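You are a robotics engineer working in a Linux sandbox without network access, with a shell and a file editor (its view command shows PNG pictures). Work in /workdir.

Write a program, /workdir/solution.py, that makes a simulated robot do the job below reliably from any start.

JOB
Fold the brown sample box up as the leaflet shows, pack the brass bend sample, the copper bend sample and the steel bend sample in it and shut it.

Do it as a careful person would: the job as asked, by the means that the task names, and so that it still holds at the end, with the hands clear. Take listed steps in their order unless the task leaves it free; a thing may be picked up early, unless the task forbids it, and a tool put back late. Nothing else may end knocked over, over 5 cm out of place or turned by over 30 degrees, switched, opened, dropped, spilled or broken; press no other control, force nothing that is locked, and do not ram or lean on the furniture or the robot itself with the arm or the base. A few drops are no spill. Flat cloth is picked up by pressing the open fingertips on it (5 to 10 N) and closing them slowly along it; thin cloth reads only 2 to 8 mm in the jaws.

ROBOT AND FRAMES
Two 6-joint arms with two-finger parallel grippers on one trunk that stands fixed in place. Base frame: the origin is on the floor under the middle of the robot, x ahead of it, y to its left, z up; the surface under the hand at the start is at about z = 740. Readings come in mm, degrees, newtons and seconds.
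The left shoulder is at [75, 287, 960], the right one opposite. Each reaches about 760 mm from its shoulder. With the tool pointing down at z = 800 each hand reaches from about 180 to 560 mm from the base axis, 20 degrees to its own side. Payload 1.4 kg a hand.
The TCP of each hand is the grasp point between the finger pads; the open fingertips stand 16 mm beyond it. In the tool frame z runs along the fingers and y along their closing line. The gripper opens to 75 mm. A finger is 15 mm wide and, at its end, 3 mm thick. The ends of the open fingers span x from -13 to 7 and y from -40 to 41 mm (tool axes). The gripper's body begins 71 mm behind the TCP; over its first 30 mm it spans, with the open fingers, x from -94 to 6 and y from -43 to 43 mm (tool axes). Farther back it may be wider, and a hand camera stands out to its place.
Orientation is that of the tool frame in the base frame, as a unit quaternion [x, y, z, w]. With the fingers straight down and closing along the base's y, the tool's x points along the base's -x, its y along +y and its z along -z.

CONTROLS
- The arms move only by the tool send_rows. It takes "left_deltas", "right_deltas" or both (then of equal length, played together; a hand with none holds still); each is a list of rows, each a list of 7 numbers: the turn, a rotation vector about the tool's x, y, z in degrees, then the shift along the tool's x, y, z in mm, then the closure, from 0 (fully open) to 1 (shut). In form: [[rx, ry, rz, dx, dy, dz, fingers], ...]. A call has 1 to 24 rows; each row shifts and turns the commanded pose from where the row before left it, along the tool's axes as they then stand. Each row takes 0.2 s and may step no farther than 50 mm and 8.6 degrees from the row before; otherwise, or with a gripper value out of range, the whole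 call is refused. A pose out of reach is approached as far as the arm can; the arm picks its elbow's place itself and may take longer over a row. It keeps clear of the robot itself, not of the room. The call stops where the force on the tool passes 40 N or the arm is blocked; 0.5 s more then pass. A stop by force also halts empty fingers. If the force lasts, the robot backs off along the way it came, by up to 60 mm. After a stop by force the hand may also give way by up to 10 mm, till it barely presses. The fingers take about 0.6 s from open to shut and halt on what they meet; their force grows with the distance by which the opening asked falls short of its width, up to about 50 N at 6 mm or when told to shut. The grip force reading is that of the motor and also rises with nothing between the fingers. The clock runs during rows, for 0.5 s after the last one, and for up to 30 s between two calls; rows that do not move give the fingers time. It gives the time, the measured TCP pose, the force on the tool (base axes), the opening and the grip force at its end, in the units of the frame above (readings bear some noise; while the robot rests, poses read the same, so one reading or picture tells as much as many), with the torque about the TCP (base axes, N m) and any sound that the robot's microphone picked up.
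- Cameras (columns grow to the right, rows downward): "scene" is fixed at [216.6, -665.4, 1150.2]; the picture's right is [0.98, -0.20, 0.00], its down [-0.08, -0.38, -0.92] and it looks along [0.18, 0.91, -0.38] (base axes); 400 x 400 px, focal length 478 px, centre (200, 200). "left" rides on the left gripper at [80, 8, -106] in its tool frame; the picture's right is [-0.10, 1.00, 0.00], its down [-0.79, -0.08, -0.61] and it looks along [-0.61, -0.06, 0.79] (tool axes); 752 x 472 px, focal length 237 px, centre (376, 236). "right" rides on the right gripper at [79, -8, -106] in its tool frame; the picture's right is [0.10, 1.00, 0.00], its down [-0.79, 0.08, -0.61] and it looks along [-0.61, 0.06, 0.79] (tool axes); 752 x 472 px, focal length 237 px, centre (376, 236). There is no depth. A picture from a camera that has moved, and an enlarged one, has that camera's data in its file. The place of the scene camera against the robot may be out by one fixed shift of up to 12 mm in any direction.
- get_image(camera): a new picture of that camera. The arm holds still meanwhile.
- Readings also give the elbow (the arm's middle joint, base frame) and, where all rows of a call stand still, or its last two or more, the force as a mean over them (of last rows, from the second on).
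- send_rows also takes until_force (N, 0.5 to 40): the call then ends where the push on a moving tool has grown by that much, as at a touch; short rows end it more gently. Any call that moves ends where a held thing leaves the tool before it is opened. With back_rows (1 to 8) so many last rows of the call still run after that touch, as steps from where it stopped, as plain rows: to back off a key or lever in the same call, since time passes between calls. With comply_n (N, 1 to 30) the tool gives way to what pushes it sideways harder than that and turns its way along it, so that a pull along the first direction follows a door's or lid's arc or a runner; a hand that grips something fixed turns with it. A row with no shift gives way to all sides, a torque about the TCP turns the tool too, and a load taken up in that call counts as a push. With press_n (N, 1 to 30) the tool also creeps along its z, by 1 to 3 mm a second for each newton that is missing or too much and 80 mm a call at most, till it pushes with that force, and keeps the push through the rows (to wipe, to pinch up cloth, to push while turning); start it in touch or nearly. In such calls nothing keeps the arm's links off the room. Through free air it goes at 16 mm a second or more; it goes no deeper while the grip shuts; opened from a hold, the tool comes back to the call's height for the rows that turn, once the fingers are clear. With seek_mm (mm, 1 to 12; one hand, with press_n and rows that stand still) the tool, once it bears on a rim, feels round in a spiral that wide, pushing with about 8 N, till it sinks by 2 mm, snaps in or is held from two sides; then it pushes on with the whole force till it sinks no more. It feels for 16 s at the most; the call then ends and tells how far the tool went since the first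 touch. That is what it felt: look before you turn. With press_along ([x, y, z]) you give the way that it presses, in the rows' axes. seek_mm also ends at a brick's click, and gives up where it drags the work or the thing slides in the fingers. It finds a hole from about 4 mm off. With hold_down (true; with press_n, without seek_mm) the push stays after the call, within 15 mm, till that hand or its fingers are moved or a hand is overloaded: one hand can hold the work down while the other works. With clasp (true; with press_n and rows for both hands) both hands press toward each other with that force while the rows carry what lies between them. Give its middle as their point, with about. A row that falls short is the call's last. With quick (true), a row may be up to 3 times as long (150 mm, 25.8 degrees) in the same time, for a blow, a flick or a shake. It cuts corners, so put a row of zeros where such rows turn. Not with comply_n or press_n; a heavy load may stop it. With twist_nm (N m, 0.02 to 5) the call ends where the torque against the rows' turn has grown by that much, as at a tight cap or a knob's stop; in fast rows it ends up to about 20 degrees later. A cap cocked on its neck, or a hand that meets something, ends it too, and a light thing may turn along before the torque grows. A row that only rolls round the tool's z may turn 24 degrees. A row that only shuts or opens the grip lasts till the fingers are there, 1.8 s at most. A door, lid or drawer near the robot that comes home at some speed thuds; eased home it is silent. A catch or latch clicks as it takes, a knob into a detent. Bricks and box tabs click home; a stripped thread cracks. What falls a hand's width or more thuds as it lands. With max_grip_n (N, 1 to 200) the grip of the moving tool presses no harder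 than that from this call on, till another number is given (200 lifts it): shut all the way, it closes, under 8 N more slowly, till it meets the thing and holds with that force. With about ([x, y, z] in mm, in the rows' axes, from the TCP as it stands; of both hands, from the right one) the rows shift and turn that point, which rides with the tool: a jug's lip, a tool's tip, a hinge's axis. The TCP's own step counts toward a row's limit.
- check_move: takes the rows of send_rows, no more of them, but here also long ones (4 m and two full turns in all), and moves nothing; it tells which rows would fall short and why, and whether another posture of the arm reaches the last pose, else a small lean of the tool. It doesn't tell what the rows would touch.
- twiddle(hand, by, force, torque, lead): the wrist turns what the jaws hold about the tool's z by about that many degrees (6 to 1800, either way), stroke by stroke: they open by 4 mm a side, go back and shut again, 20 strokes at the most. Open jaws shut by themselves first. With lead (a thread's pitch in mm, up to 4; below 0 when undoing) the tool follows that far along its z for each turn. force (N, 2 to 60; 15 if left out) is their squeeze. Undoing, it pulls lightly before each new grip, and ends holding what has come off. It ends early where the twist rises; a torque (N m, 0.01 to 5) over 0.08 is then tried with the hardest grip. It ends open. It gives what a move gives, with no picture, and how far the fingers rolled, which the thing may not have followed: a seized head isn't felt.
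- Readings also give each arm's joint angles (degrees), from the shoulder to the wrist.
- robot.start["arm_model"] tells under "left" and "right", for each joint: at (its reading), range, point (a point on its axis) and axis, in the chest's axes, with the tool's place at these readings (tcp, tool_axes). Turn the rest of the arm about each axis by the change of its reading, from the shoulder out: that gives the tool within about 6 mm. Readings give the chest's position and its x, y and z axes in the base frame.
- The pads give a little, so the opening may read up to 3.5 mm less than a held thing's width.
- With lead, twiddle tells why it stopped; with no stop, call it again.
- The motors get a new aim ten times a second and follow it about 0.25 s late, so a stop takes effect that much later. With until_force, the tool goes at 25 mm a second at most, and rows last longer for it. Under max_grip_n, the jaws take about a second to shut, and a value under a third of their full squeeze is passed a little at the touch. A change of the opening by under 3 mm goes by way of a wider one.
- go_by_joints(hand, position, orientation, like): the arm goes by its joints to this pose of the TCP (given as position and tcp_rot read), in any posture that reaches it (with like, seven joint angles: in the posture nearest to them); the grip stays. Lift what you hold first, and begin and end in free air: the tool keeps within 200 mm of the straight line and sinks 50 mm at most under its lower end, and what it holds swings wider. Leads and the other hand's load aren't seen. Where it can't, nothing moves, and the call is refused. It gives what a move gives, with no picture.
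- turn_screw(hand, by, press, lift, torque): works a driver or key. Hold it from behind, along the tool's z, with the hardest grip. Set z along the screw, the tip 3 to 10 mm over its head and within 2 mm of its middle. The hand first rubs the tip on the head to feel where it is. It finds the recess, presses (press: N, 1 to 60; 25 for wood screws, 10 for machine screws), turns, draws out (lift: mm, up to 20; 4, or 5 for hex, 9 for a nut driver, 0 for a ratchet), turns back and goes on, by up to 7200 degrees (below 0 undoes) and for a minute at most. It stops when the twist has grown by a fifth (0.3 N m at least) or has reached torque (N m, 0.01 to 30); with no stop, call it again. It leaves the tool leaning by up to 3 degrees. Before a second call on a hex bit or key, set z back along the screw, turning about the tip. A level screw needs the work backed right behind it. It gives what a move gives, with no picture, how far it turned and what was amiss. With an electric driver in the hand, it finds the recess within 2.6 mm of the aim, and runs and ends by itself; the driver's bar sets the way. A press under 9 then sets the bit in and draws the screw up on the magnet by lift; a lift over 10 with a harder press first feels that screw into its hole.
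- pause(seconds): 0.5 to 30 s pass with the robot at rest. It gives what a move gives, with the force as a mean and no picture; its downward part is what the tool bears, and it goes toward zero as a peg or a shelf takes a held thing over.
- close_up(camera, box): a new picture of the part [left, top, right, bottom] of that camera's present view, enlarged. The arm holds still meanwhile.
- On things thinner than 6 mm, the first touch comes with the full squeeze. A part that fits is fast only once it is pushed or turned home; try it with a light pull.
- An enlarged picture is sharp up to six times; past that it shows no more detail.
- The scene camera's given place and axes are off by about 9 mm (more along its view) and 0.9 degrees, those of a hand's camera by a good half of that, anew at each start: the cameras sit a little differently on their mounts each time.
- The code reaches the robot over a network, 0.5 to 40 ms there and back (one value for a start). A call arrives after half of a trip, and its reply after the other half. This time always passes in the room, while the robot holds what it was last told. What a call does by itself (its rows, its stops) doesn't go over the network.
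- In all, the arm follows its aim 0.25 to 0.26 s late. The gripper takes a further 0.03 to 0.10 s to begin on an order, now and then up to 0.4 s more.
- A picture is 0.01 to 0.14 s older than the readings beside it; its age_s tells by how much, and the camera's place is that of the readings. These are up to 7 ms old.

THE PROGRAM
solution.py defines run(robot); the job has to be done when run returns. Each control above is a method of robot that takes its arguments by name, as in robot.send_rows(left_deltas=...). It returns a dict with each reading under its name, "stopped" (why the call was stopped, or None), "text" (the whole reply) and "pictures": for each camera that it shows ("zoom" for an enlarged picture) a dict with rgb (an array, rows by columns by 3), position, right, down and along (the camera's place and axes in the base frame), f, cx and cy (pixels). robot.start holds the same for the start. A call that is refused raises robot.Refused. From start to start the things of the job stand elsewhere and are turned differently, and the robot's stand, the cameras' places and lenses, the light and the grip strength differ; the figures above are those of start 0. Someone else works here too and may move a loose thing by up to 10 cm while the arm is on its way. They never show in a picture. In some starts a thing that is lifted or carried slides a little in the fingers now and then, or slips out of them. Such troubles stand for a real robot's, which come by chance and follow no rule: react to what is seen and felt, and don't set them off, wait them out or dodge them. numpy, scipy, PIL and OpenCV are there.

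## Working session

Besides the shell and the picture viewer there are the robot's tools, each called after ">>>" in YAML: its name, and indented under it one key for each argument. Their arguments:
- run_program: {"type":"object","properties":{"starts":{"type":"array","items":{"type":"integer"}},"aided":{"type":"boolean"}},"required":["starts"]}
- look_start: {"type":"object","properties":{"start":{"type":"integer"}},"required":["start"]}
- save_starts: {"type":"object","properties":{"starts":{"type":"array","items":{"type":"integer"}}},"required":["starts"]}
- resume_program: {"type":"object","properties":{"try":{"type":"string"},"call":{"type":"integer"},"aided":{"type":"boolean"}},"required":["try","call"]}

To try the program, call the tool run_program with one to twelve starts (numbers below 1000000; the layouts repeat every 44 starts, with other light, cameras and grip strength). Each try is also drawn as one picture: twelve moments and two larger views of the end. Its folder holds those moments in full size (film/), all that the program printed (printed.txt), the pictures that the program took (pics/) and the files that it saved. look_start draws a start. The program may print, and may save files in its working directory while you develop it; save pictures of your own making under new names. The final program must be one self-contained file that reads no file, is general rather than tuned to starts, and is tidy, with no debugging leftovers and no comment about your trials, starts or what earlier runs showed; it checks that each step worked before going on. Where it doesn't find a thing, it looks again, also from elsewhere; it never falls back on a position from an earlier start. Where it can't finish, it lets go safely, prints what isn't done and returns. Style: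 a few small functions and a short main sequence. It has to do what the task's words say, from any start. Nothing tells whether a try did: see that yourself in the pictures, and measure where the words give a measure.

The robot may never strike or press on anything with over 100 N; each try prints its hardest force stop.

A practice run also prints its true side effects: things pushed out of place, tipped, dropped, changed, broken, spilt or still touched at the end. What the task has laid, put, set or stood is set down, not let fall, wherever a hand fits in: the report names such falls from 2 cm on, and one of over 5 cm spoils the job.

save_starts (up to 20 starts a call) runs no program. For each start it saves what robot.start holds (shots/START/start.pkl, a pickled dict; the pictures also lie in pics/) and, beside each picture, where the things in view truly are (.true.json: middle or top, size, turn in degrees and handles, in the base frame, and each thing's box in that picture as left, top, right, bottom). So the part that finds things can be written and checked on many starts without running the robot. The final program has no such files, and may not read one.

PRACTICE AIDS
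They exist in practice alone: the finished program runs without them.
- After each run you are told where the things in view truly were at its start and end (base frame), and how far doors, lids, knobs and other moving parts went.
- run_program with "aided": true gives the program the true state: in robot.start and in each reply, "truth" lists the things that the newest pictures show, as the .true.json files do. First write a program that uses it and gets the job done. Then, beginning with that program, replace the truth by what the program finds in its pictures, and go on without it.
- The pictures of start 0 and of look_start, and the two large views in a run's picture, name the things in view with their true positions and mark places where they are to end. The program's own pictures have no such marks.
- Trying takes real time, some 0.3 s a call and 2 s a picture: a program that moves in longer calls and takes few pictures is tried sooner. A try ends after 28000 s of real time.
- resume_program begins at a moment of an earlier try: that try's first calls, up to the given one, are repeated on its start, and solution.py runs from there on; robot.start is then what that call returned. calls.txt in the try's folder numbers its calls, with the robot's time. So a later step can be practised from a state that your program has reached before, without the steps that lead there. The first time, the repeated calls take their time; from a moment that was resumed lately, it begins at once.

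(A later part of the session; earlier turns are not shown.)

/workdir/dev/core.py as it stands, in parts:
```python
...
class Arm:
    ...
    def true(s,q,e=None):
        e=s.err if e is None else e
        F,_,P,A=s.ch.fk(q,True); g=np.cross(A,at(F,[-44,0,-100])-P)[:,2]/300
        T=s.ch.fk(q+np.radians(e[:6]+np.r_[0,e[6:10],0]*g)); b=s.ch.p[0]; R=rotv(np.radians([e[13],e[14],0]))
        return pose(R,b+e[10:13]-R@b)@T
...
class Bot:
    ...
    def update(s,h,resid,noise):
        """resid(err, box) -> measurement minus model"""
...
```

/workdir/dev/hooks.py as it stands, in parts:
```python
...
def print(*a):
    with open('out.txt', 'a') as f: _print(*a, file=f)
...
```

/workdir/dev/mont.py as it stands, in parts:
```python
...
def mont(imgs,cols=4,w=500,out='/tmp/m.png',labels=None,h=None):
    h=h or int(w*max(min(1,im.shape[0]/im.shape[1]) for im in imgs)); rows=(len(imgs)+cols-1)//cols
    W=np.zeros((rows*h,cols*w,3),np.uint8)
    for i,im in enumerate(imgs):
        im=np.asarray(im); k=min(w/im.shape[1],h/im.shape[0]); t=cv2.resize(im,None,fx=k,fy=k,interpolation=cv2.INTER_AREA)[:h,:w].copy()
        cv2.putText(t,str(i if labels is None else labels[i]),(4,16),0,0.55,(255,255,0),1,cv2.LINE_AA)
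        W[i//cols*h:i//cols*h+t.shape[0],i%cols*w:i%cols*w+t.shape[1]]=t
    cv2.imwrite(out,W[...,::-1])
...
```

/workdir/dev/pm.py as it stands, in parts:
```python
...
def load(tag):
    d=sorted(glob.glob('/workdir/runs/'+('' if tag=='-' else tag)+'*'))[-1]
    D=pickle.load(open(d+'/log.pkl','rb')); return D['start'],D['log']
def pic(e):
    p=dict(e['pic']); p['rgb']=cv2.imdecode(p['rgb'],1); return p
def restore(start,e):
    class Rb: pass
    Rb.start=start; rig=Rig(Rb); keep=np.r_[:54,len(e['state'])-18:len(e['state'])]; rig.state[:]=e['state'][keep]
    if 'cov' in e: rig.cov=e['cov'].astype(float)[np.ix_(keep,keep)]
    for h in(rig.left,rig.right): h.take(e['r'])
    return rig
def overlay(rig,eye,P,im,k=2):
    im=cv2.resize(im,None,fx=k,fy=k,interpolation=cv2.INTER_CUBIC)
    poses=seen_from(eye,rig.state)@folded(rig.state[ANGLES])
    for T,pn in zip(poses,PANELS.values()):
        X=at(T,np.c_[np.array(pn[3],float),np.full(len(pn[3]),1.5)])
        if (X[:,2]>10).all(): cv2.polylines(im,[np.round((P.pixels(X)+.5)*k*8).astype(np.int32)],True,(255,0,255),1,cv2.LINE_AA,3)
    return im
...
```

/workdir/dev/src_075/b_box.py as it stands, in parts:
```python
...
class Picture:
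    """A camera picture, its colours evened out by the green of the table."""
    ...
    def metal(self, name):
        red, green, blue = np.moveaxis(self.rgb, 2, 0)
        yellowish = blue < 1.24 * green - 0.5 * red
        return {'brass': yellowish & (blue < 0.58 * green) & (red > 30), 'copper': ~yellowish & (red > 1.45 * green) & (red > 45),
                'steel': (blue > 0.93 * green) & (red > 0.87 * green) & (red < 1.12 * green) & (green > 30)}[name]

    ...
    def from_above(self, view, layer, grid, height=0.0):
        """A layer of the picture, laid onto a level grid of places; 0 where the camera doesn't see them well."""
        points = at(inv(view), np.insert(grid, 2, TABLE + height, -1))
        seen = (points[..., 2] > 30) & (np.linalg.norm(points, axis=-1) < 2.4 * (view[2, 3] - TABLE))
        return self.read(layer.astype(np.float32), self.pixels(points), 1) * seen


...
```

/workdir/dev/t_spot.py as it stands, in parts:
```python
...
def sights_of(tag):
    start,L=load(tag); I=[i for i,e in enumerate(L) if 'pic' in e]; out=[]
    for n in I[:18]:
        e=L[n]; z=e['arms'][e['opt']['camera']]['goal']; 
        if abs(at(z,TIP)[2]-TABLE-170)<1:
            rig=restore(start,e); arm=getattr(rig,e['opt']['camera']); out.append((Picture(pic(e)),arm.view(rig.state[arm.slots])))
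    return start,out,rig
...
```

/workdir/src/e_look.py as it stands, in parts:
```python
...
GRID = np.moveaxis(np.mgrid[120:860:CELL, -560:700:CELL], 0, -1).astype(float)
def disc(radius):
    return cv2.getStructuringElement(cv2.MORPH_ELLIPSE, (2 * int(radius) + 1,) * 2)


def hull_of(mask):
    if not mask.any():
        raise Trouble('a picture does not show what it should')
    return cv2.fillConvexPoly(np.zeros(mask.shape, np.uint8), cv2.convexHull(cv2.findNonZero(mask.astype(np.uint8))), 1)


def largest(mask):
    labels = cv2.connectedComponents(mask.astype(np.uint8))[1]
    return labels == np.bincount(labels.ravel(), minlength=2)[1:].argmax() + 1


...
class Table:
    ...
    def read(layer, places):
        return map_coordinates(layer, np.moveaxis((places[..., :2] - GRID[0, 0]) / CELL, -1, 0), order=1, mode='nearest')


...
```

```bash
cd /workdir; sh dev/sum 076 200
```

```text
== runs/076_start1: survey:66 raise_sid:470 fold_fron:568 roll_fron:683 fold_back:766 pack_samp:915 crease_li:1311 shut_box:1417 
== runs/076_start11: survey:66 raise_sid:557 fold_fron:686 roll_fron:799 fold_back:893 pack_samp:1042 crease_li:1463 shut_box:1563 
== runs/076_start15: survey:66 raise_sid:386 fold_fron:482 roll_fron:595 fold_back:674 pack_samp:858 crease_li:1258 shut_box:1364 
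== runs/076_start16: survey:66 raise_sid:531 fold_fron:662 
roll_front: the front wall does not hold the sides
   at 689 roll_front:1570 [386. 156.   4.] 
roll_front: the front wall does not hold the sides
   at 700 roll_front:1570 [383. 157.   4.] 
roll_front: the front wall does not hold the sides
   at 712 roll_front:1570 [381. 159.   4.] 
GAVE UP 
== runs/076_start18: survey:66 raise_sid:486 fold_fron:664 
roll_front: stopped in row 7 (right hand): the force on the tool passed its limit at 40 N (the readings are from after the stop); the commanded pose is now the measured one
   at 721 roll_front:1560>roll_over:1546>lock_front:1496>rock:1511 [400. 150.  -2.] 
roll_front: stopped in row 2 (right hand): the force on the tool passed its limit at 40 N (the readings are from after the stop); the commanded pose is now the measured one
   at 790 roll_front:1560>roll_over:1546>lock_front:1480 [400. 150.  -2.] 
roll_front: the left hand cannot reach
   at 807 roll_front:1560>roll_over:1527>look_at_flap:1213>leaned:430 [253. 151.  -0.] 
GAVE UP 
== runs/076_start2: survey:66 raise_sid:448 fold_fron:561 
roll_front: the front wall does not hold the sides
   at 592 roll_front:1570 [384. 160.   0.] 
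roll_front: the front wall does not hold the sides
   at 696 roll_front:1570 [378. 161.   0.] 
roll_front: the left hand cannot reach
   at 708 roll_front:1560>roll_over:1527>look_at_flap:1213>leaned:430 [375. 160.   0.] 
GAVE UP 
== runs/076_start3: survey:66 raise_sid:339 fold_fron:456 roll_fron:573 fold_back:783 
fold_back_ears: the near back ear does not stay in
   at 573 fold_back_ears:1591 [390.  47.   2.] NBE=99
fold_back_ears: the near back ear does not stay in
   at 645 fold_back_ears:1591 [389.  48.   3.] NBE=102
pack_samples: the copper sample is not packed
   at 910 pack_samples:1600>pack:1189 [392.  46.   3.] FBE=91
pack_samples: the steel sample is not packed
   at 1219 pack_samples:1600>pack:1189 [393.  45.   2.] 
pack_samples: the steel sample is not packed
   at 1447 pack_samples:1600>pack:1189 [393.  45.   2.] 
GAVE UP 
== runs/076_start4: survey:66 raise_sid:381 fold_fron:479 roll_fron:590 fold_back:667 pack_samp:820 crease_li:1163 shut_box:1269 
== runs/076_start5: survey:66 raise_sid:422 fold_fron:516 roll_fron:629 fold_back:725 pack_samp:901 crease_li:1260 shut_box:1360 
crease_lid: stopped in row 4 (left hand): the arm was blocked (hand on something outside); the commanded pose is now the measured one
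   at 826 crease_lid:1608>bend:1278>curl:1263 [402.  45.  -3.] FBE=96 FWg=23
== runs/076_start6: survey:66 raise_sid:373 fold_fron:504 roll_fron:613 fold_back:709 pack_samp:866 crease_li:1279 shut_box:1385 
crease_lid: stopped in row 2 (left hand): the force on the tool passed its limit at 40 N (the readings are from after the stop); the commanded pose is now the measured one
   at 754 crease_lid:1608>bend:1278>curl:1242 [399.  38.  -3.] FBE=96
crease_lid: stopped in row 6 (left hand): the arm was blocked (hand on something outside); the commanded pose is now the measured one
   at 780 crease_lid:1608>bend:1278>curl:1248 [399.  38.  -2.] FWg=8
== runs/076_start8: survey:66 raise_sid:420 fold_fron:518 roll_fron:631 fold_back:706 pack_samp:847 crease_li:1233 shut_box:1337 
== runs/076_start9: survey:66 raise_sid:518 fold_fron:651 roll_fron:764 fold_back:845 
raise_sides: the steel sample is not to be seen
   at 196 raise_sides:1334>bend:1273>arrange:1043>clear_way:1155>find_sample:1875>find_sample:900 [308. 186.  -3.] 
pack_samples: the steel sample is not to be seen
   at 907 pack_samples:1600>pack:1170>find_sample:1875>find_sample:900 [395.  39.  -1.] FBE=92
pack_samples: the steel sample is not to be seen
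   at 991 pack_samples:1600>pack:1170>find_sample:1875>find_sample:900 [395.  39.  -1.] 
pack_samples: the steel sample is not to be seen
   at 1078 pack_samples:1600>pack:1170>find_sample:1875>find_sample:900 [395.  39.  -1.] 
GAVE UP 
```

```bash
cd /workdir && for s in 2 18; do echo "=== $s"; awk '/CKPT fold_front_ears/{f=1} f{print}' runs/076_start$s/out.txt | cut -c1-130 | grep -v "felt\|front r\|under\|look" | head -42; done; for s in 16 1 11; do echo == $s; awk '/CKPT fold_front_ears/{f=1} f{print} /CKPT roll/{exit}' runs/076_start$s/out.txt | cut -c1-130 | grep -v "felt\|front r\|under\| up r" | head -20; done
```

```text
=== 2
CKPT fold_front_ears 561
510 up r 1,-157,63 F1,1,4 g75/0 FW=20 WT=25 IW=9 BW=2
512 up r 1,-106,97 F3,4,0 g75/0 FW=58 BW=0
525 up r -28,-91,76 F2,3,-2 g54/0 NFE=86 FFE=87 FW=81 WT=18 IW=5
528 stood l -70,63,1 F2,1,-15 g17/9 NS=92 NFE=90
530 over r -29,-71,71 F1,5,-5 g55/1 FFE=97 FW=90 WT=30 IW=10
531 over r -29,-65,62 F1,3,-9 g55/2 FS=76 FFE=106 WT=52 IW=12
532 over r -29,-64,56 F3,5,-13 g55/3 FS=81 FFE=113 WT=66
547 stood l 63,63,0 F-2,1,-11 g14/0 NS=89 FS=90 FFE=109 WT=85
550 flat r -31,-57,45 F1,4,-15 g50/3 FS=92 WT=87
552 down r -23,-69,54 F5,4,-10 g12/0 FS=89 FFE=104 IW=7
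554 shut r -22,-67,54 F4,4,-7 g0/45 FFE=90 FW=88 WT=89
557 rock 1500 r -24,-71,48 F2,-4,-20 g0/45 WT=98 IW=12
558 back r -21,-68,54 F-1,-3,-6 g0/44 IW=7
561 rock 2100 r -24,-73,47 F2,-5,-20 g0/44 IW=12
563 back r -21,-69,53 F-1,-5,-8 g0/45 IW=8
566 rock 2800 r -24,-73,47 F2,-6,-18 g0/45 IW=10
567 back r -21,-70,53 F-2,-4,-9 g0/45 IW=8
570 rock 2800 r -24,-74,48 F2,-6,-18 g0/45 IW=10
572 back r -21,-69,53 F1,-5,-9 g0/45 IW=8
574 rock 2800 r -24,-74,47 F2,-5,-19 g0/45 IW=10
576 back r -21,-70,53 F-1,-4,-9 g0/45 IW=8
592 rolled 64 80 90 l 4,20,109 F-3,1,0 g75/0 NS=71 FS=74 NFE=82 FFE=85 FW=51 WT=57 IW=4
roll_front: the front wall does not hold the sides
   at 592 roll_front:1570 [384. 160.   0.] 
631 up r -29,-87,77 F2,3,-2 g54/0 FW=63 WT=63
634 stood l -71,62,1 F0,-0,-14 g22/1 NS=88 NFE=87
635 over r -32,-67,69 F1,3,-4 g54/0 NS=92 NFE=89 FFE=93 FW=74 WT=73 IW=6
637 over r -32,-62,61 F2,1,-8 g54/3 FS=80 FFE=105 FW=78 WT=81 IW=8
638 over r -31,-62,50 F1,3,-10 g54/3 FS=91 FFE=112 WT=94 IW=11
653 stood l 63,62,0 F-2,1,-11 g14/0 
655 flat r -32,-55,46 F2,5,-16 g49/3 NS=90 NFE=92 FFE=114 WT=92 IW=14
659 down r -24,-70,53 F4,5,-9 g24/3 FW=85 WT=90 IW=10
660 shut r -23,-69,54 F3,4,-9 g0/42 NS=89 FS=89 FFE=112 FW=87 WT=88 IW=5
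663 rock 1500 r -25,-76,48 F2,-2,-23 g0/42 FS=92 NFE=89 FFE=108 FW=84 WT=96
664 back r -22,-72,54 F-1,-2,-9 g0/42 FFE=98
667 rock 2100 r -25,-77,48 F3,-4,-22 g0/42 FFE=89 IW=10
669 back r -22,-72,54 F0,-2,-10 g0/42 
672 rock 2800 r -25,-77,48 F2,-5,-20 g0/42 FS=90
673 back r -22,-73,53 F-0,-3,-10 g0/42 
676 rock 2800 r -25,-78,49 F2,-6,-21 g0/42 
678 back r -22,-74,54 F-1,-3,-11 g0/42 
=== 18
CKPT fold_front_ears 664
633 drag [388. 152.   6.] > [401. 150.   1.] = [400. 150.  -2.] [ 241.  138. -168.]
670 up r 1,-150,72 F1,1,2 g75/0 
671 up r -1,-99,98 F4,2,-0 g75/0 
686 up r -33,-87,71 F3,3,-1 g54/0 
690 stood l -66,64,-1 F1,1,-12 g13/1 
691 over r -47,-77,48 F2,3,-2 g54/0 
692 over r -47,-81,34 F3,6,-8 g54/0 
693 over r -47,-82,32 F6,9,-18 g53/0 
708 stood l 61,62,-2 F-3,-1,-12 g13/0 
710 flat r -49,-82,21 F3,5,-18 g47/0 
713 down r -25,-72,27 F3,4,-1 g9/0 
714 shut r -28,-78,26 F2,5,-0 g0/37 
717 rock 1500 r -39,-102,-2 F1,-0,-8 g0/38 
719 back r -32,-82,24 F-3,-5,0 g0/38 
!! 720.6 stopped in row 7 (right hand): the force on the tool passed its limit at 40 N (the readings are from after the
roll_front: stopped in row 7 (right hand): the force on the tool passed its limit at 40 N (the readings are from after the stop); 
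   at 721 roll_front:1560>roll_over:1546>lock_front:1496>rock:1511 [400. 150.  -2.] 
765 up r -31,-84,75 F2,2,-2 g54/0 
768 stood l -71,64,-1 F2,1,-15 g21/0 
770 over r -45,-74,49 F2,3,-1 g54/0 
772 over r -47,-77,36 F3,5,-8 g54/0 
773 over r -46,-77,34 F6,11,-20 g54/0 
789 stood l 63,63,-2 F-4,1,-13 g16/0 
!! 790.0 stopped in row 2 (right hand): the force on the tool passed its limit at 40 N (the readings are from after the
roll_front: stopped in row 2 (right hand): the force on the tool passed its limit at 40 N (the readings are from after the stop); 
   at 790 roll_front:1560>roll_over:1546>lock_front:1480 [400. 150.  -2.] 
roll_front: the left hand cannot reach
GAVE UP 
== 16
CKPT fold_front_ears 662
  look left (65, 30) [-0.1 -1.7  0. ] [387.  149.9   1.8]
  look left (65, 27) [-0.1 -3.4  0. ] [387.1 151.5   1.9]
637 stood l -71,62,1 F2,1,-15 g16/8 NS=92 NFE=89 NBE=1
639 over r -27,-69,73 F-0,4,-5 g54/0 FFE=95 FW=90 WT=18 IW=23
641 over r -26,-63,65 F1,4,-8 g54/2 FFE=103 WT=37 IW=27
642 over r -26,-62,58 F3,4,-12 g54/2 FS=79 FFE=109 WT=51
658 stood l 65,64,1 F-3,1,-11 g20/0 NS=87 FS=83 NFE=93 FFE=113 WT=61
660 flat r -30,-65,26 F1,-1,-6 g49/3 NS=90 FS=90 NFE=90 FFE=90 FW=89 WT=98 IW=52
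664 down r -30,-69,30 F4,6,-0 g19/29 WT=95 IW=65 BW=2
665 shut r -30,-69,31 F4,7,-2 g18/59 WT=90 IW=72
668 rock -1400 r -30,-69,27 F-5,-4,1 g10/50 NS=88 WT=68 IW=111 BW=0
670 back r -31,-70,26 F4,4,0 g9/43 FW=90 WT=75 IW=105
!! 672.1 heard: click, click
672 rock 1500 r -32,-76,21 F3,4,-13 g12/59 WT=85 IW=96
674 back r -27,-73,24 F-2,-5,3 g10/10 
689 rolled 80 95 91 l 1,21,109 F-3,2,1 g74/0 
roll_front: the front wall does not hold the sides
   at 689 roll_front:1570 [386. 156.   4.] 
700 rolled 78 92 89 l 2,19,109 F-3,1,1 g74/0 
== 1
CKPT fold_front_ears 568
548 stood l -66,61,3 F3,-1,-18 g19/10 NS=92 NFE=90
549 over r -28,-71,73 F2,5,-4 g54/0 FFE=97 FW=90 WT=21 IW=22
551 over r -27,-65,65 F1,4,-9 g55/2 FFE=104 WT=38 IW=25
552 over r -27,-63,57 F3,5,-14 g55/2 FS=78 FFE=113 WT=54
569 stood l 67,62,3 F0,0,-14 g19/0 NS=86 FS=85 NFE=94 FFE=115 WT=66 IW=23
572 flat r -32,-66,26 F-0,-3,-6 g48/3 NS=90 FS=91 NFE=90 FFE=90 FW=89 WT=98 IW=52
575 down r -28,-70,30 F3,7,-2 g19/30 IW=63 BW=2
576 shut r -28,-71,30 F3,8,-2 g18/53 WT=92 IW=68
579 rock -1400 r -29,-71,27 F-3,-5,1 g10/42 NS=88 WT=69 IW=110 BW=0
581 back r -31,-73,26 F2,6,-0 g9/35 FW=90 WT=76 IW=104
!! 583.2 heard: click, click
583 rock 1500 r -33,-78,22 F1,4,-14 g12/54 WT=86 IW=95
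586 back r -26,-76,24 F-2,-3,2 g10/12 
600 rolled 87 94 90 l 0,22,107 F-4,1,0 g75/0 
CKPT roll_front 683
== 11
CKPT fold_front_ears 686
634 stood l -65,64,2 F2,0,-16 g16/8 NS=92 NFE=89
635 over r -28,-70,70 F2,5,-6 g54/0 FFE=96 FW=90 WT=18 IW=25
637 over r -28,-65,63 F2,5,-10 g54/2 FFE=103 WT=35 IW=30
638 over r -27,-64,58 F5,5,-14 g55/3 FS=78 NFE=100 FFE=109 WT=48
653 stood l 64,62,2 F-3,-1,-12 g16/8 NS=86 FS=92 NFE=96 FFE=90 WT=70
656 flat r -33,-61,24 F-2,-3,-8 g49/0 NS=89 NFE=90 FW=88 WT=89 IW=55
659 down r -33,-70,27 F5,5,-0 g20/27 WT=95 IW=65 BW=2
660 shut r -33,-70,28 F4,5,-1 g19/45 FW=90 WT=90 IW=72
663 rock -1400 r -34,-71,25 F-4,-4,1 g9/49 WT=68 IW=112 BW=0
665 back r -34,-73,25 F4,4,0 g9/45 WT=74 IW=106
!! 667.3 heard: click, click
667 rock 1500 r -35,-78,19 F3,4,-13 g13/50 WT=81 IW=99
670 back r -29,-76,21 F-2,-3,3 g10/12 
684 rolled 87 93 93 l 2,21,108 F-3,2,-0 g75/0 
CKPT roll_front 799
```

```bash
cd /workdir && awk '/CKPT roll_front/{f=1} f{print}' runs/076_start3/out.txt | cut -c1-110 | head -60; echo; grep -n "saw\|take\|rake" runs/076_start9/out.txt | head -20
```

```text
CKPT roll_front 573
519 tow [392. 157.   1.] > [393.  40.   0.] = [392.  45.   0.]
542 ear l -73,41,30 F-7,-1,1 g0/0 NBE=172
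556 ear l -73,40,29 F-6,-0,2 g0/0 
570 ear l -71,42,30 F-6,-2,0 g0/0 
fold_back_ears: the near back ear does not stay in
   at 573 fold_back_ears:1591 [390.  47.   2.] NBE=99
614 ear l -71,41,30 F-6,0,2 g0/0 NBE=172
628 ear l -70,41,30 F-6,-0,1 g0/0 
641 ear l -72,41,29 F-6,-1,1 g0/0 
fold_back_ears: the near back ear does not stay in
   at 645 fold_back_ears:1591 [389.  48.   3.] NBE=102
689 ear l 78,37,35 F7,-1,-2 g0/0 FS=89 FBE=172
CKPT fold_back_ears 783
719 take copper h2 g27
746 take copper h3 g27
770 take copper h-3 g26
794 take copper h-3 g26
823 take copper h-3 g26
848 take copper h-3 g26
871 take copper h-3 g26
896 take copper h-3 g26
pack_samples: the copper sample is not packed
   at 910 pack_samples:1600>pack:1189 [392.  46.   3.] FBE=91
941 take copper h-3 g0
959 take copper h-1 g26
994 take brass h-1 g32
1033 take steel h-3 g36
1061 take steel h-3 g36
1084 take steel h-3 g36
1106 take steel h-3 g36
1132 take steel h-3 g36
1156 take steel h-3 g36
1185 take steel h-3 g36
1208 take steel h-3 g36
pack_samples: the steel sample is not packed
   at 1219 pack_samples:1600>pack:1189 [393.  45.   2.] 
1258 take steel h-3 g36
1283 take steel h-3 g36
1309 take steel h-3 g36
1335 take steel h-3 g36
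1362 take steel h-3 g36
1387 take steel h-3 g36
1411 take steel h-3 g36
1435 take steel h-3 g36
pack_samples: the steel sample is not packed
   at 1447 pack_samples:1600>pack:1189 [393.  45.   2.] 
GAVE UP 

2:78 take brass h-2 g32
3:111 take steel h-1 g0
4:133 take steel h-1 g36
57:762 take copper h-3 g26
58:786 take copper h-2 g26
59:822 take brass h-3 g32
```

```bash
cd /workdir && cat > dev/ix.py <<'E'
# ix.py RUN t0 t1 -> indices of pictures in that time
import sys; exec(open('/workdir/dev/pm.py').read().split("if __name__")[0])
start,L=load(sys.argv[1]); P=[e for e in L if 'pic' in e]
print(' '.join('%d:%s%.0f'%(n,e['opt']['camera'][0],e['r']['clock']) for n,e in enumerate(P) if float(sys.argv[2])<=e['r']['clock']<=float(sys.argv[3])))
E
python3 dev/ix.py 076_start9 100 200;  python3 dev/ix.py 076_start3 520 560; python3 dev/ix.py 076_start16 680 715; python3 dev/ix.py 076_start18 440 640; awk '/CKPT raise_sides/{f=1} f{print} /CKPT fold_front/{exit}' runs/076_start18/out.txt | cut -c1-130
```

```text
23:r116 24:r117 25:r119 26:r148 27:r151 28:r153 29:r156 30:r158 31:r160 32:r163 33:r167 34:r170 35:r172 36:r174 37:r177 38:r179 39:r183 40:r186 41:r188 42:r191 43:r193 44:r195 45:l199
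59:r520 60:l534 61:l547
66:l689 67:l699 68:l700 69:l711 70:l712
47:l453 48:l455 49:l458 50:l458 51:r475 52:l500 53:l503 54:l503 55:l508 56:l510 57:l510 58:r528 59:l552 60:l554 61:l554 62:r571 63:l596 64:l599 65:l599 66:l633 67:l636 68:l639
CKPT raise_sides 486
  look left (82, 40) [1.1 0.5 0. ] [398.1 149.7  -0.4]
  look left (82, 40) [1.1 0.5 0. ] [398.1 149.7  -0.4]
453 drag [425. 133. -13.] > [401. 150.   1.] = [398. 150.  -0.] [405. 149.   0.]
  look left (53, 40) [ 0.9  0.3 -0. ] [397.1 149.1  -0.2]
  look left (53, 40) [ 1.   0.4 -0. ] [397.1 149.1  -0.2]
  look left (59, 35) [-0.1  1.4 -0. ] [397.2 147.7  -0.2]
  look left (57, 34) [-1.1  3.   0. ] [398.3 146.3  -0.5]
  look left (59, 35) [-0.2  0.5 -0. ] [397.4 147.3  -0.3]
  look left (62, 34) [-0.2  1.6 -0. ] [397.5 146.2  -0.4]
458 sees ear -1 l 32,-18,80 F-3,2,0 g75/0 NS=70 NFE=-1 NBE=-1
472 stood l 65,63,1 F-3,-0,-14 g26/0 FS=80
  look right (107, 53) [-0.9 -0.3  0.1] [398.2 147.6  -0.2]
  look right (107, 53) [-1.  -0.2  0.2] [398.5 147.7  -0.3]
475 sees side 84 l 64,62,1 F-3,-1,-12 g26/0 
487 ear r 65,-41,38 F5,4,-2 g0/10 FFE=160
  look left (44, 40) [ 1.3 -2.   0. ] [396.9 150.   -0.5]
  look left (44, 40) [ 1.4 -2.1 -0. ] [396.9 150.1  -0.5]
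  look left (54, 35) [ 1.7  1.4 -0. ] [396.6 146.5  -0.7]
  look left (53, 35) [ 1.9  1.6 -0. ] [396.3 146.2  -0.6]
  look left (53, 35) [ 0.3  0.2 -0. ] [396.3 146.2  -0.6]
  look left (53, 35) [ 0.4  0.3 -0. ] [396.2 146.1  -0.7]
503 sees ear 85 l 36,-20,81 F-5,1,0 g75/0 FS=74 FFE=82
510 sees ear 0 l -36,-22,83 F3,-2,-0 g75/0 
524 stood l -71,65,0 F1,2,-16 g26/0 NS=86
  look right (16, 154) [3.6 1.8 0.1] [395.7 147.2  -2.1]
  look right (20, 79) [ 73.1 -31.4  -0.6] [407.3 177.8 -27.9]
528 sees side 82 l -72,65,-0 F1,0,-14 g25/2 NS=94
539 ear r -66,-41,33 F0,1,-1 g0/10 NS=90 NFE=161 NBE=1
554 sees ear 0 l -35,-21,82 F3,-2,-0 g75/0 NS=71 NFE=82
568 stood l -107,86,-18 F3,1,-1 g25/1 NS=90
  look right (26, 136) [-10.3  -8.4  -3.1] [391.8 159.4   6.7]
  look right (27, 107) [ 65.5 -20.4  -0.7] [385.7 170.6 -16.6]
571 sees side 82 l -107,86,-18 F3,1,-1 g25/0 
582 ear r -72,-43,31 F-1,0,-0 g0/20 
!! 588.1 heard: thud, thud
  look left (0, 43) [0. 0. 0.] [388.4 152.3   5.6]
  look left (0, 43) [0. 0. 0.] [388.4 152.3   5.6]
  look left (0, 55) [0. 0. 0.] [388.4 152.3   5.6]
  look left (0, 55) [0. 0. 0.] [388.4 152.3   5.6]
  look left (0, 57) [0. 0. 0.] [388.4 152.3   5.6]
  look left (0, 57) [0. 0. 0.] [388.4 152.3   5.6]
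599 sees ear 78 l -34,-20,83 F3,-3,0 g75/0 FFE=64
CKPT fold_front_ears 664
```

```bash
cd /workdir && python3 - <<'E'
exec(open('/workdir/dev/pm.py').read().split("if __name__")[0])
ims=[];lab=[]
for tag,ns in (('076_start9',(25,32)),('076_start3',(61,)),('076_start16',(66,)),('076_start18',(51,57,58,61,62))):
    start,L=load(tag); I=[i for i,e in enumerate(L) if 'pic' in e]
    for n in ns:
        e=L[I[n]]; p=pic(e); nx=dict(e); nx['state']=L[I[n]+1]['state']; rig=restore(start,nx)
        ims.append(overlay(rig,getattr(rig,e['opt']['camera']),Picture(p),p['rgb'])); lab.append('%s %d'%(tag[9:],n))
mont(ims,cols=3,w=600,labels=lab)
E
```

```text
(no output)
```

View /tmp/m.png

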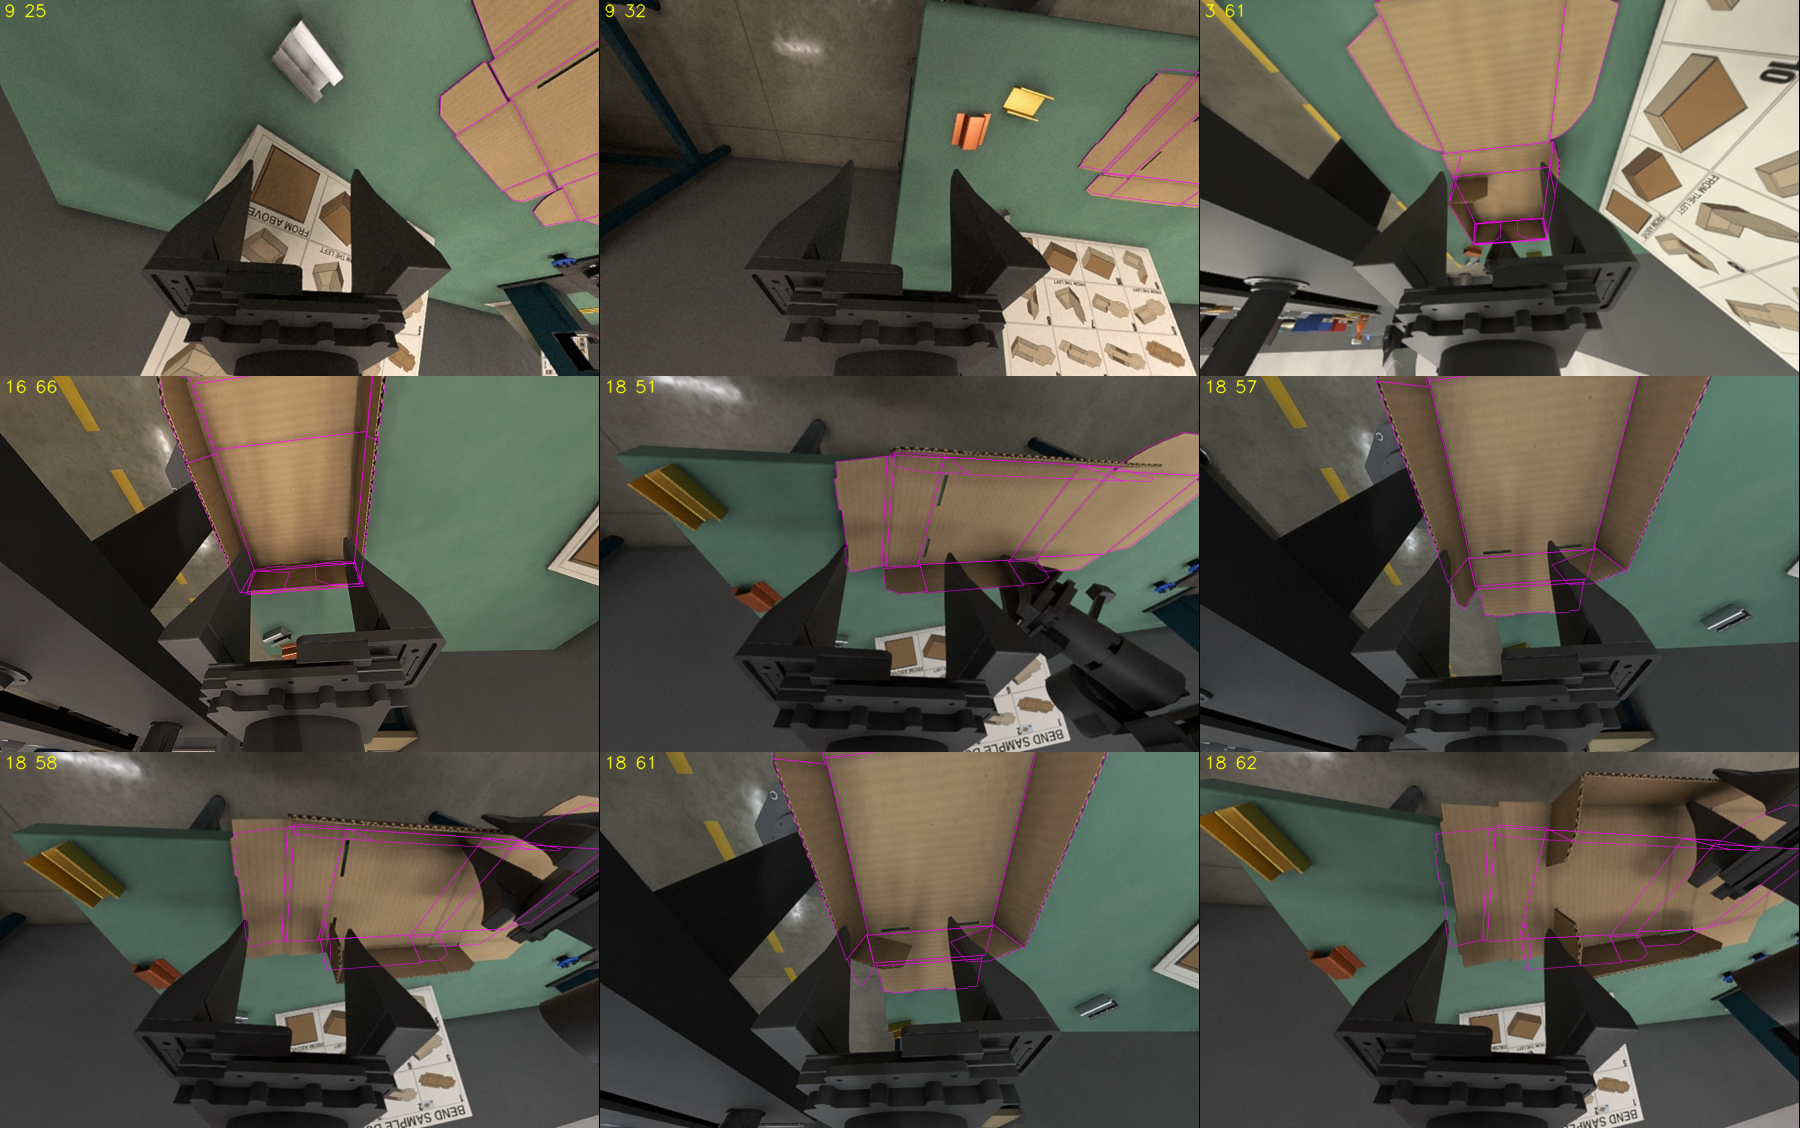

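```bash
cd /workdir && cat > /tmp/t.py <<'E'
exec(open('/workdir/dev/t_spot.py').read().split("if __name__=='__main__':\n  for")[0])
np.set_printoptions(precision=2,suppress=True,linewidth=200)
start,L=load('076_start9'); I=[i for i,e in enumerate(L) if 'pic' in e]
P=Picture(pic(L[I[25]])); c=P.rgb[55:100,365:400].reshape(-1,3)
print('steel r/g',np.percentile(c[:,0]/c[:,1],[10,50,90]),'b/g',np.percentile(c[:,2]/c[:,1],[10,50,90]),'g',np.percentile(c[:,1],[10,50,90]),P.metal('steel')[55:100,365:400].mean())
raw=pic(L[I[25]])['rgb'].astype(float); print('raw table',raw[100:140,150:200].mean((0,1)),'raw steel',raw[55:100,365:400].mean((0,1)),'raw card',raw[120:140,580:600].mean((0,1)))
# steel colour in all close views
for d in sorted(glob.glob('/workdir/runs/076_start*')):
    tag=d.split('/')[-1]; s=tag.split('start')[1]; start,L=load(tag+'' if 0 else tag) if 0 else (lambda D:(D['start'],D['log']))(pickle.load(open(d+'/log.pkl','rb')))
    load_=load; load=lambda t:(start,L); st,S,rig=sights_of(tag); load=load_
    T={}
    for f in glob.glob('/workdir/shots/%s/pics/*.true.json'%s): T.update({t['name']:t for t in json.load(open(f))['things']})
    c0=np.array(T['steel bend sample']['centre'][:2]); g=np.moveaxis(np.mgrid[-12:13:3,-12:13:3],0,-1)+c0; R=[]
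    for p,v in S:
        ch=[p.from_above(v,p.rgb[...,k],g,8) for k in range(3)]
        if ch[1].min()>45: R.append(np.c_[(ch[0]/ch[1]).ravel(),(ch[2]/ch[1]).ravel()])
    R=np.vstack(R); R=R[R[:,0]>0.86]
    line='%3s r/g %s b/g %s'%(s,np.percentile(R[:,0],[10,50,90]),np.percentile(R[:,1],[10,50,90]))
    for depth in (0,-15,-30,-45):
        green=sum((p.from_above(v,p.table,GRID)>.5)&(p.from_above(v,p.table,GRID,depth)>.5) for p,v in S)>0
        h=hull_of(largest(cv2.morphologyEx(cv2.morphologyEx(green.astype(np.uint8),cv2.MORPH_OPEN,disc(2)),cv2.MORPH_CLOSE,disc(8))))
        line+=' |%s'%[int(GRID[h[:,(y+560)//4].argmax(),0,0]) for y in (0,200,400)]
    print(line)
E
python3 /tmp/t.py; grep -h "look" runs/076_start{1,4,5,6,8,11,15,16,3,9,2}/out.txt | python3 -c "
import sys,re
R=[tuple(map(int,re.search(r'\((\d+), (\d+)\)',l).groups())) for l in sys.stdin]
print(len(R),sorted(R,key=lambda r:r[0]-r[1])[:24])"
```

```text
steel r/g [0.98 0.99 1.  ] b/g [1.   1.02 1.04] g [103.69 149.33 233.04] 1.0
raw table [78.39 97.65 78.67] raw steel [162.25 154.91 148.61] raw card [177.6  142.15  99.34]
  1 r/g [0.95 0.98 1.  ] b/g [0.97 0.99 1.01] |[188, 192, 192] |[188, 192, 192] |[188, 192, 192] |[188, 192, 192]
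 11 r/g [0.93 1.   1.01] b/g [0.96 0.99 1.  ] |[180, 184, 192] |[180, 184, 192] |[180, 184, 192] |[184, 188, 192]
 15 r/g [0.98 0.98 0.99] b/g [0.99 1.   1.01] |[184, 184, 188] |[184, 184, 188] |[184, 184, 188] |[184, 184, 188]
 16 r/g [0.95 0.98 1.  ] b/g [0.98 1.01 1.04] |[272, 272, 276] |[272, 272, 276] |[276, 276, 276] |[276, 276, 280]
 18 r/g [0.94 0.97 0.98] b/g [0.97 0.99 1.  ] |[320, 320, 320] |[324, 324, 328] |[328, 328, 332] |[328, 328, 332]
  2 r/g [0.99 1.   1.09] b/g [0.86 1.   1.01] |[228, 232, 232] |[232, 232, 236] |[232, 232, 236] |[232, 236, 236]
  3 r/g [0.97 0.99 1.  ] b/g [0.99 1.01 1.02] |[188, 192, 196] |[188, 192, 196] |[188, 192, 196] |[188, 192, 200]
  4 r/g [0.96 0.98 1.  ] b/g [0.99 1.   1.02] |[120, 120, 156] |[124, 120, 156] |[136, 120, 156] |[140, 120, 156]
  5 r/g [0.96 0.99 1.  ] b/g [0.98 1.   1.02] |[188, 184, 188] |[188, 184, 188] |[188, 184, 188] |[188, 184, 188]
  6 r/g [0.97 0.99 1.01] b/g [0.98 0.99 1.  ] |[232, 232, 232] |[232, 232, 232] |[232, 232, 236] |[232, 232, 236]
  8 r/g [0.97 0.98 1.01] b/g [0.99 1.01 1.02] |[240, 240, 240] |[240, 240, 240] |[240, 240, 240] |[240, 240, 240]
  9 r/g [0.97 0.99 1.01] b/g [1.   1.01 1.03] |[192, 196, 204] |[192, 196, 204] |[192, 196, 204] |[192, 200, 208]Traceback (most recent call last):
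  File "<string>", line 3, in <module>
    R=[tuple(map(int,re.search(r'\((\d+), (\d+)\)',l).groups())) for l in sys.stdin]
                     ^^^^^^^^^^^^^^^^^^^^^^^^^^^^^^^^^^^^^^^
AttributeError: 'NoneType' object has no attribute 'groups'
```

```bash
cd /workdir && python3 dev/pm.py 076_start9 "26:32" 3; grep -h "  look" runs/076_start{1,4,5,6,8,11,15,16,3,9,2}/out.txt | python3 -c "
import sys,re
R=[tuple(map(int,re.search(r'\((\d+), (\d+)\)',l).groups())) for l in sys.stdin]
print(len(R),sorted(R,key=lambda r:r[0]-r[1])[:24])"
```

```text
31 [(13, 102), (11, 99), (19, 102), (23, 94), (16, 60), (10, 51), (65, 67), (30, 28), (60, 54), (71, 44), (65, 30), (59, 22), (68, 31), (64, 27), (64, 27), (64, 27), (72, 34), (64, 26), (65, 27), (74, 35), (66, 26), (61, 18), (69, 25), (89, 44)]
```

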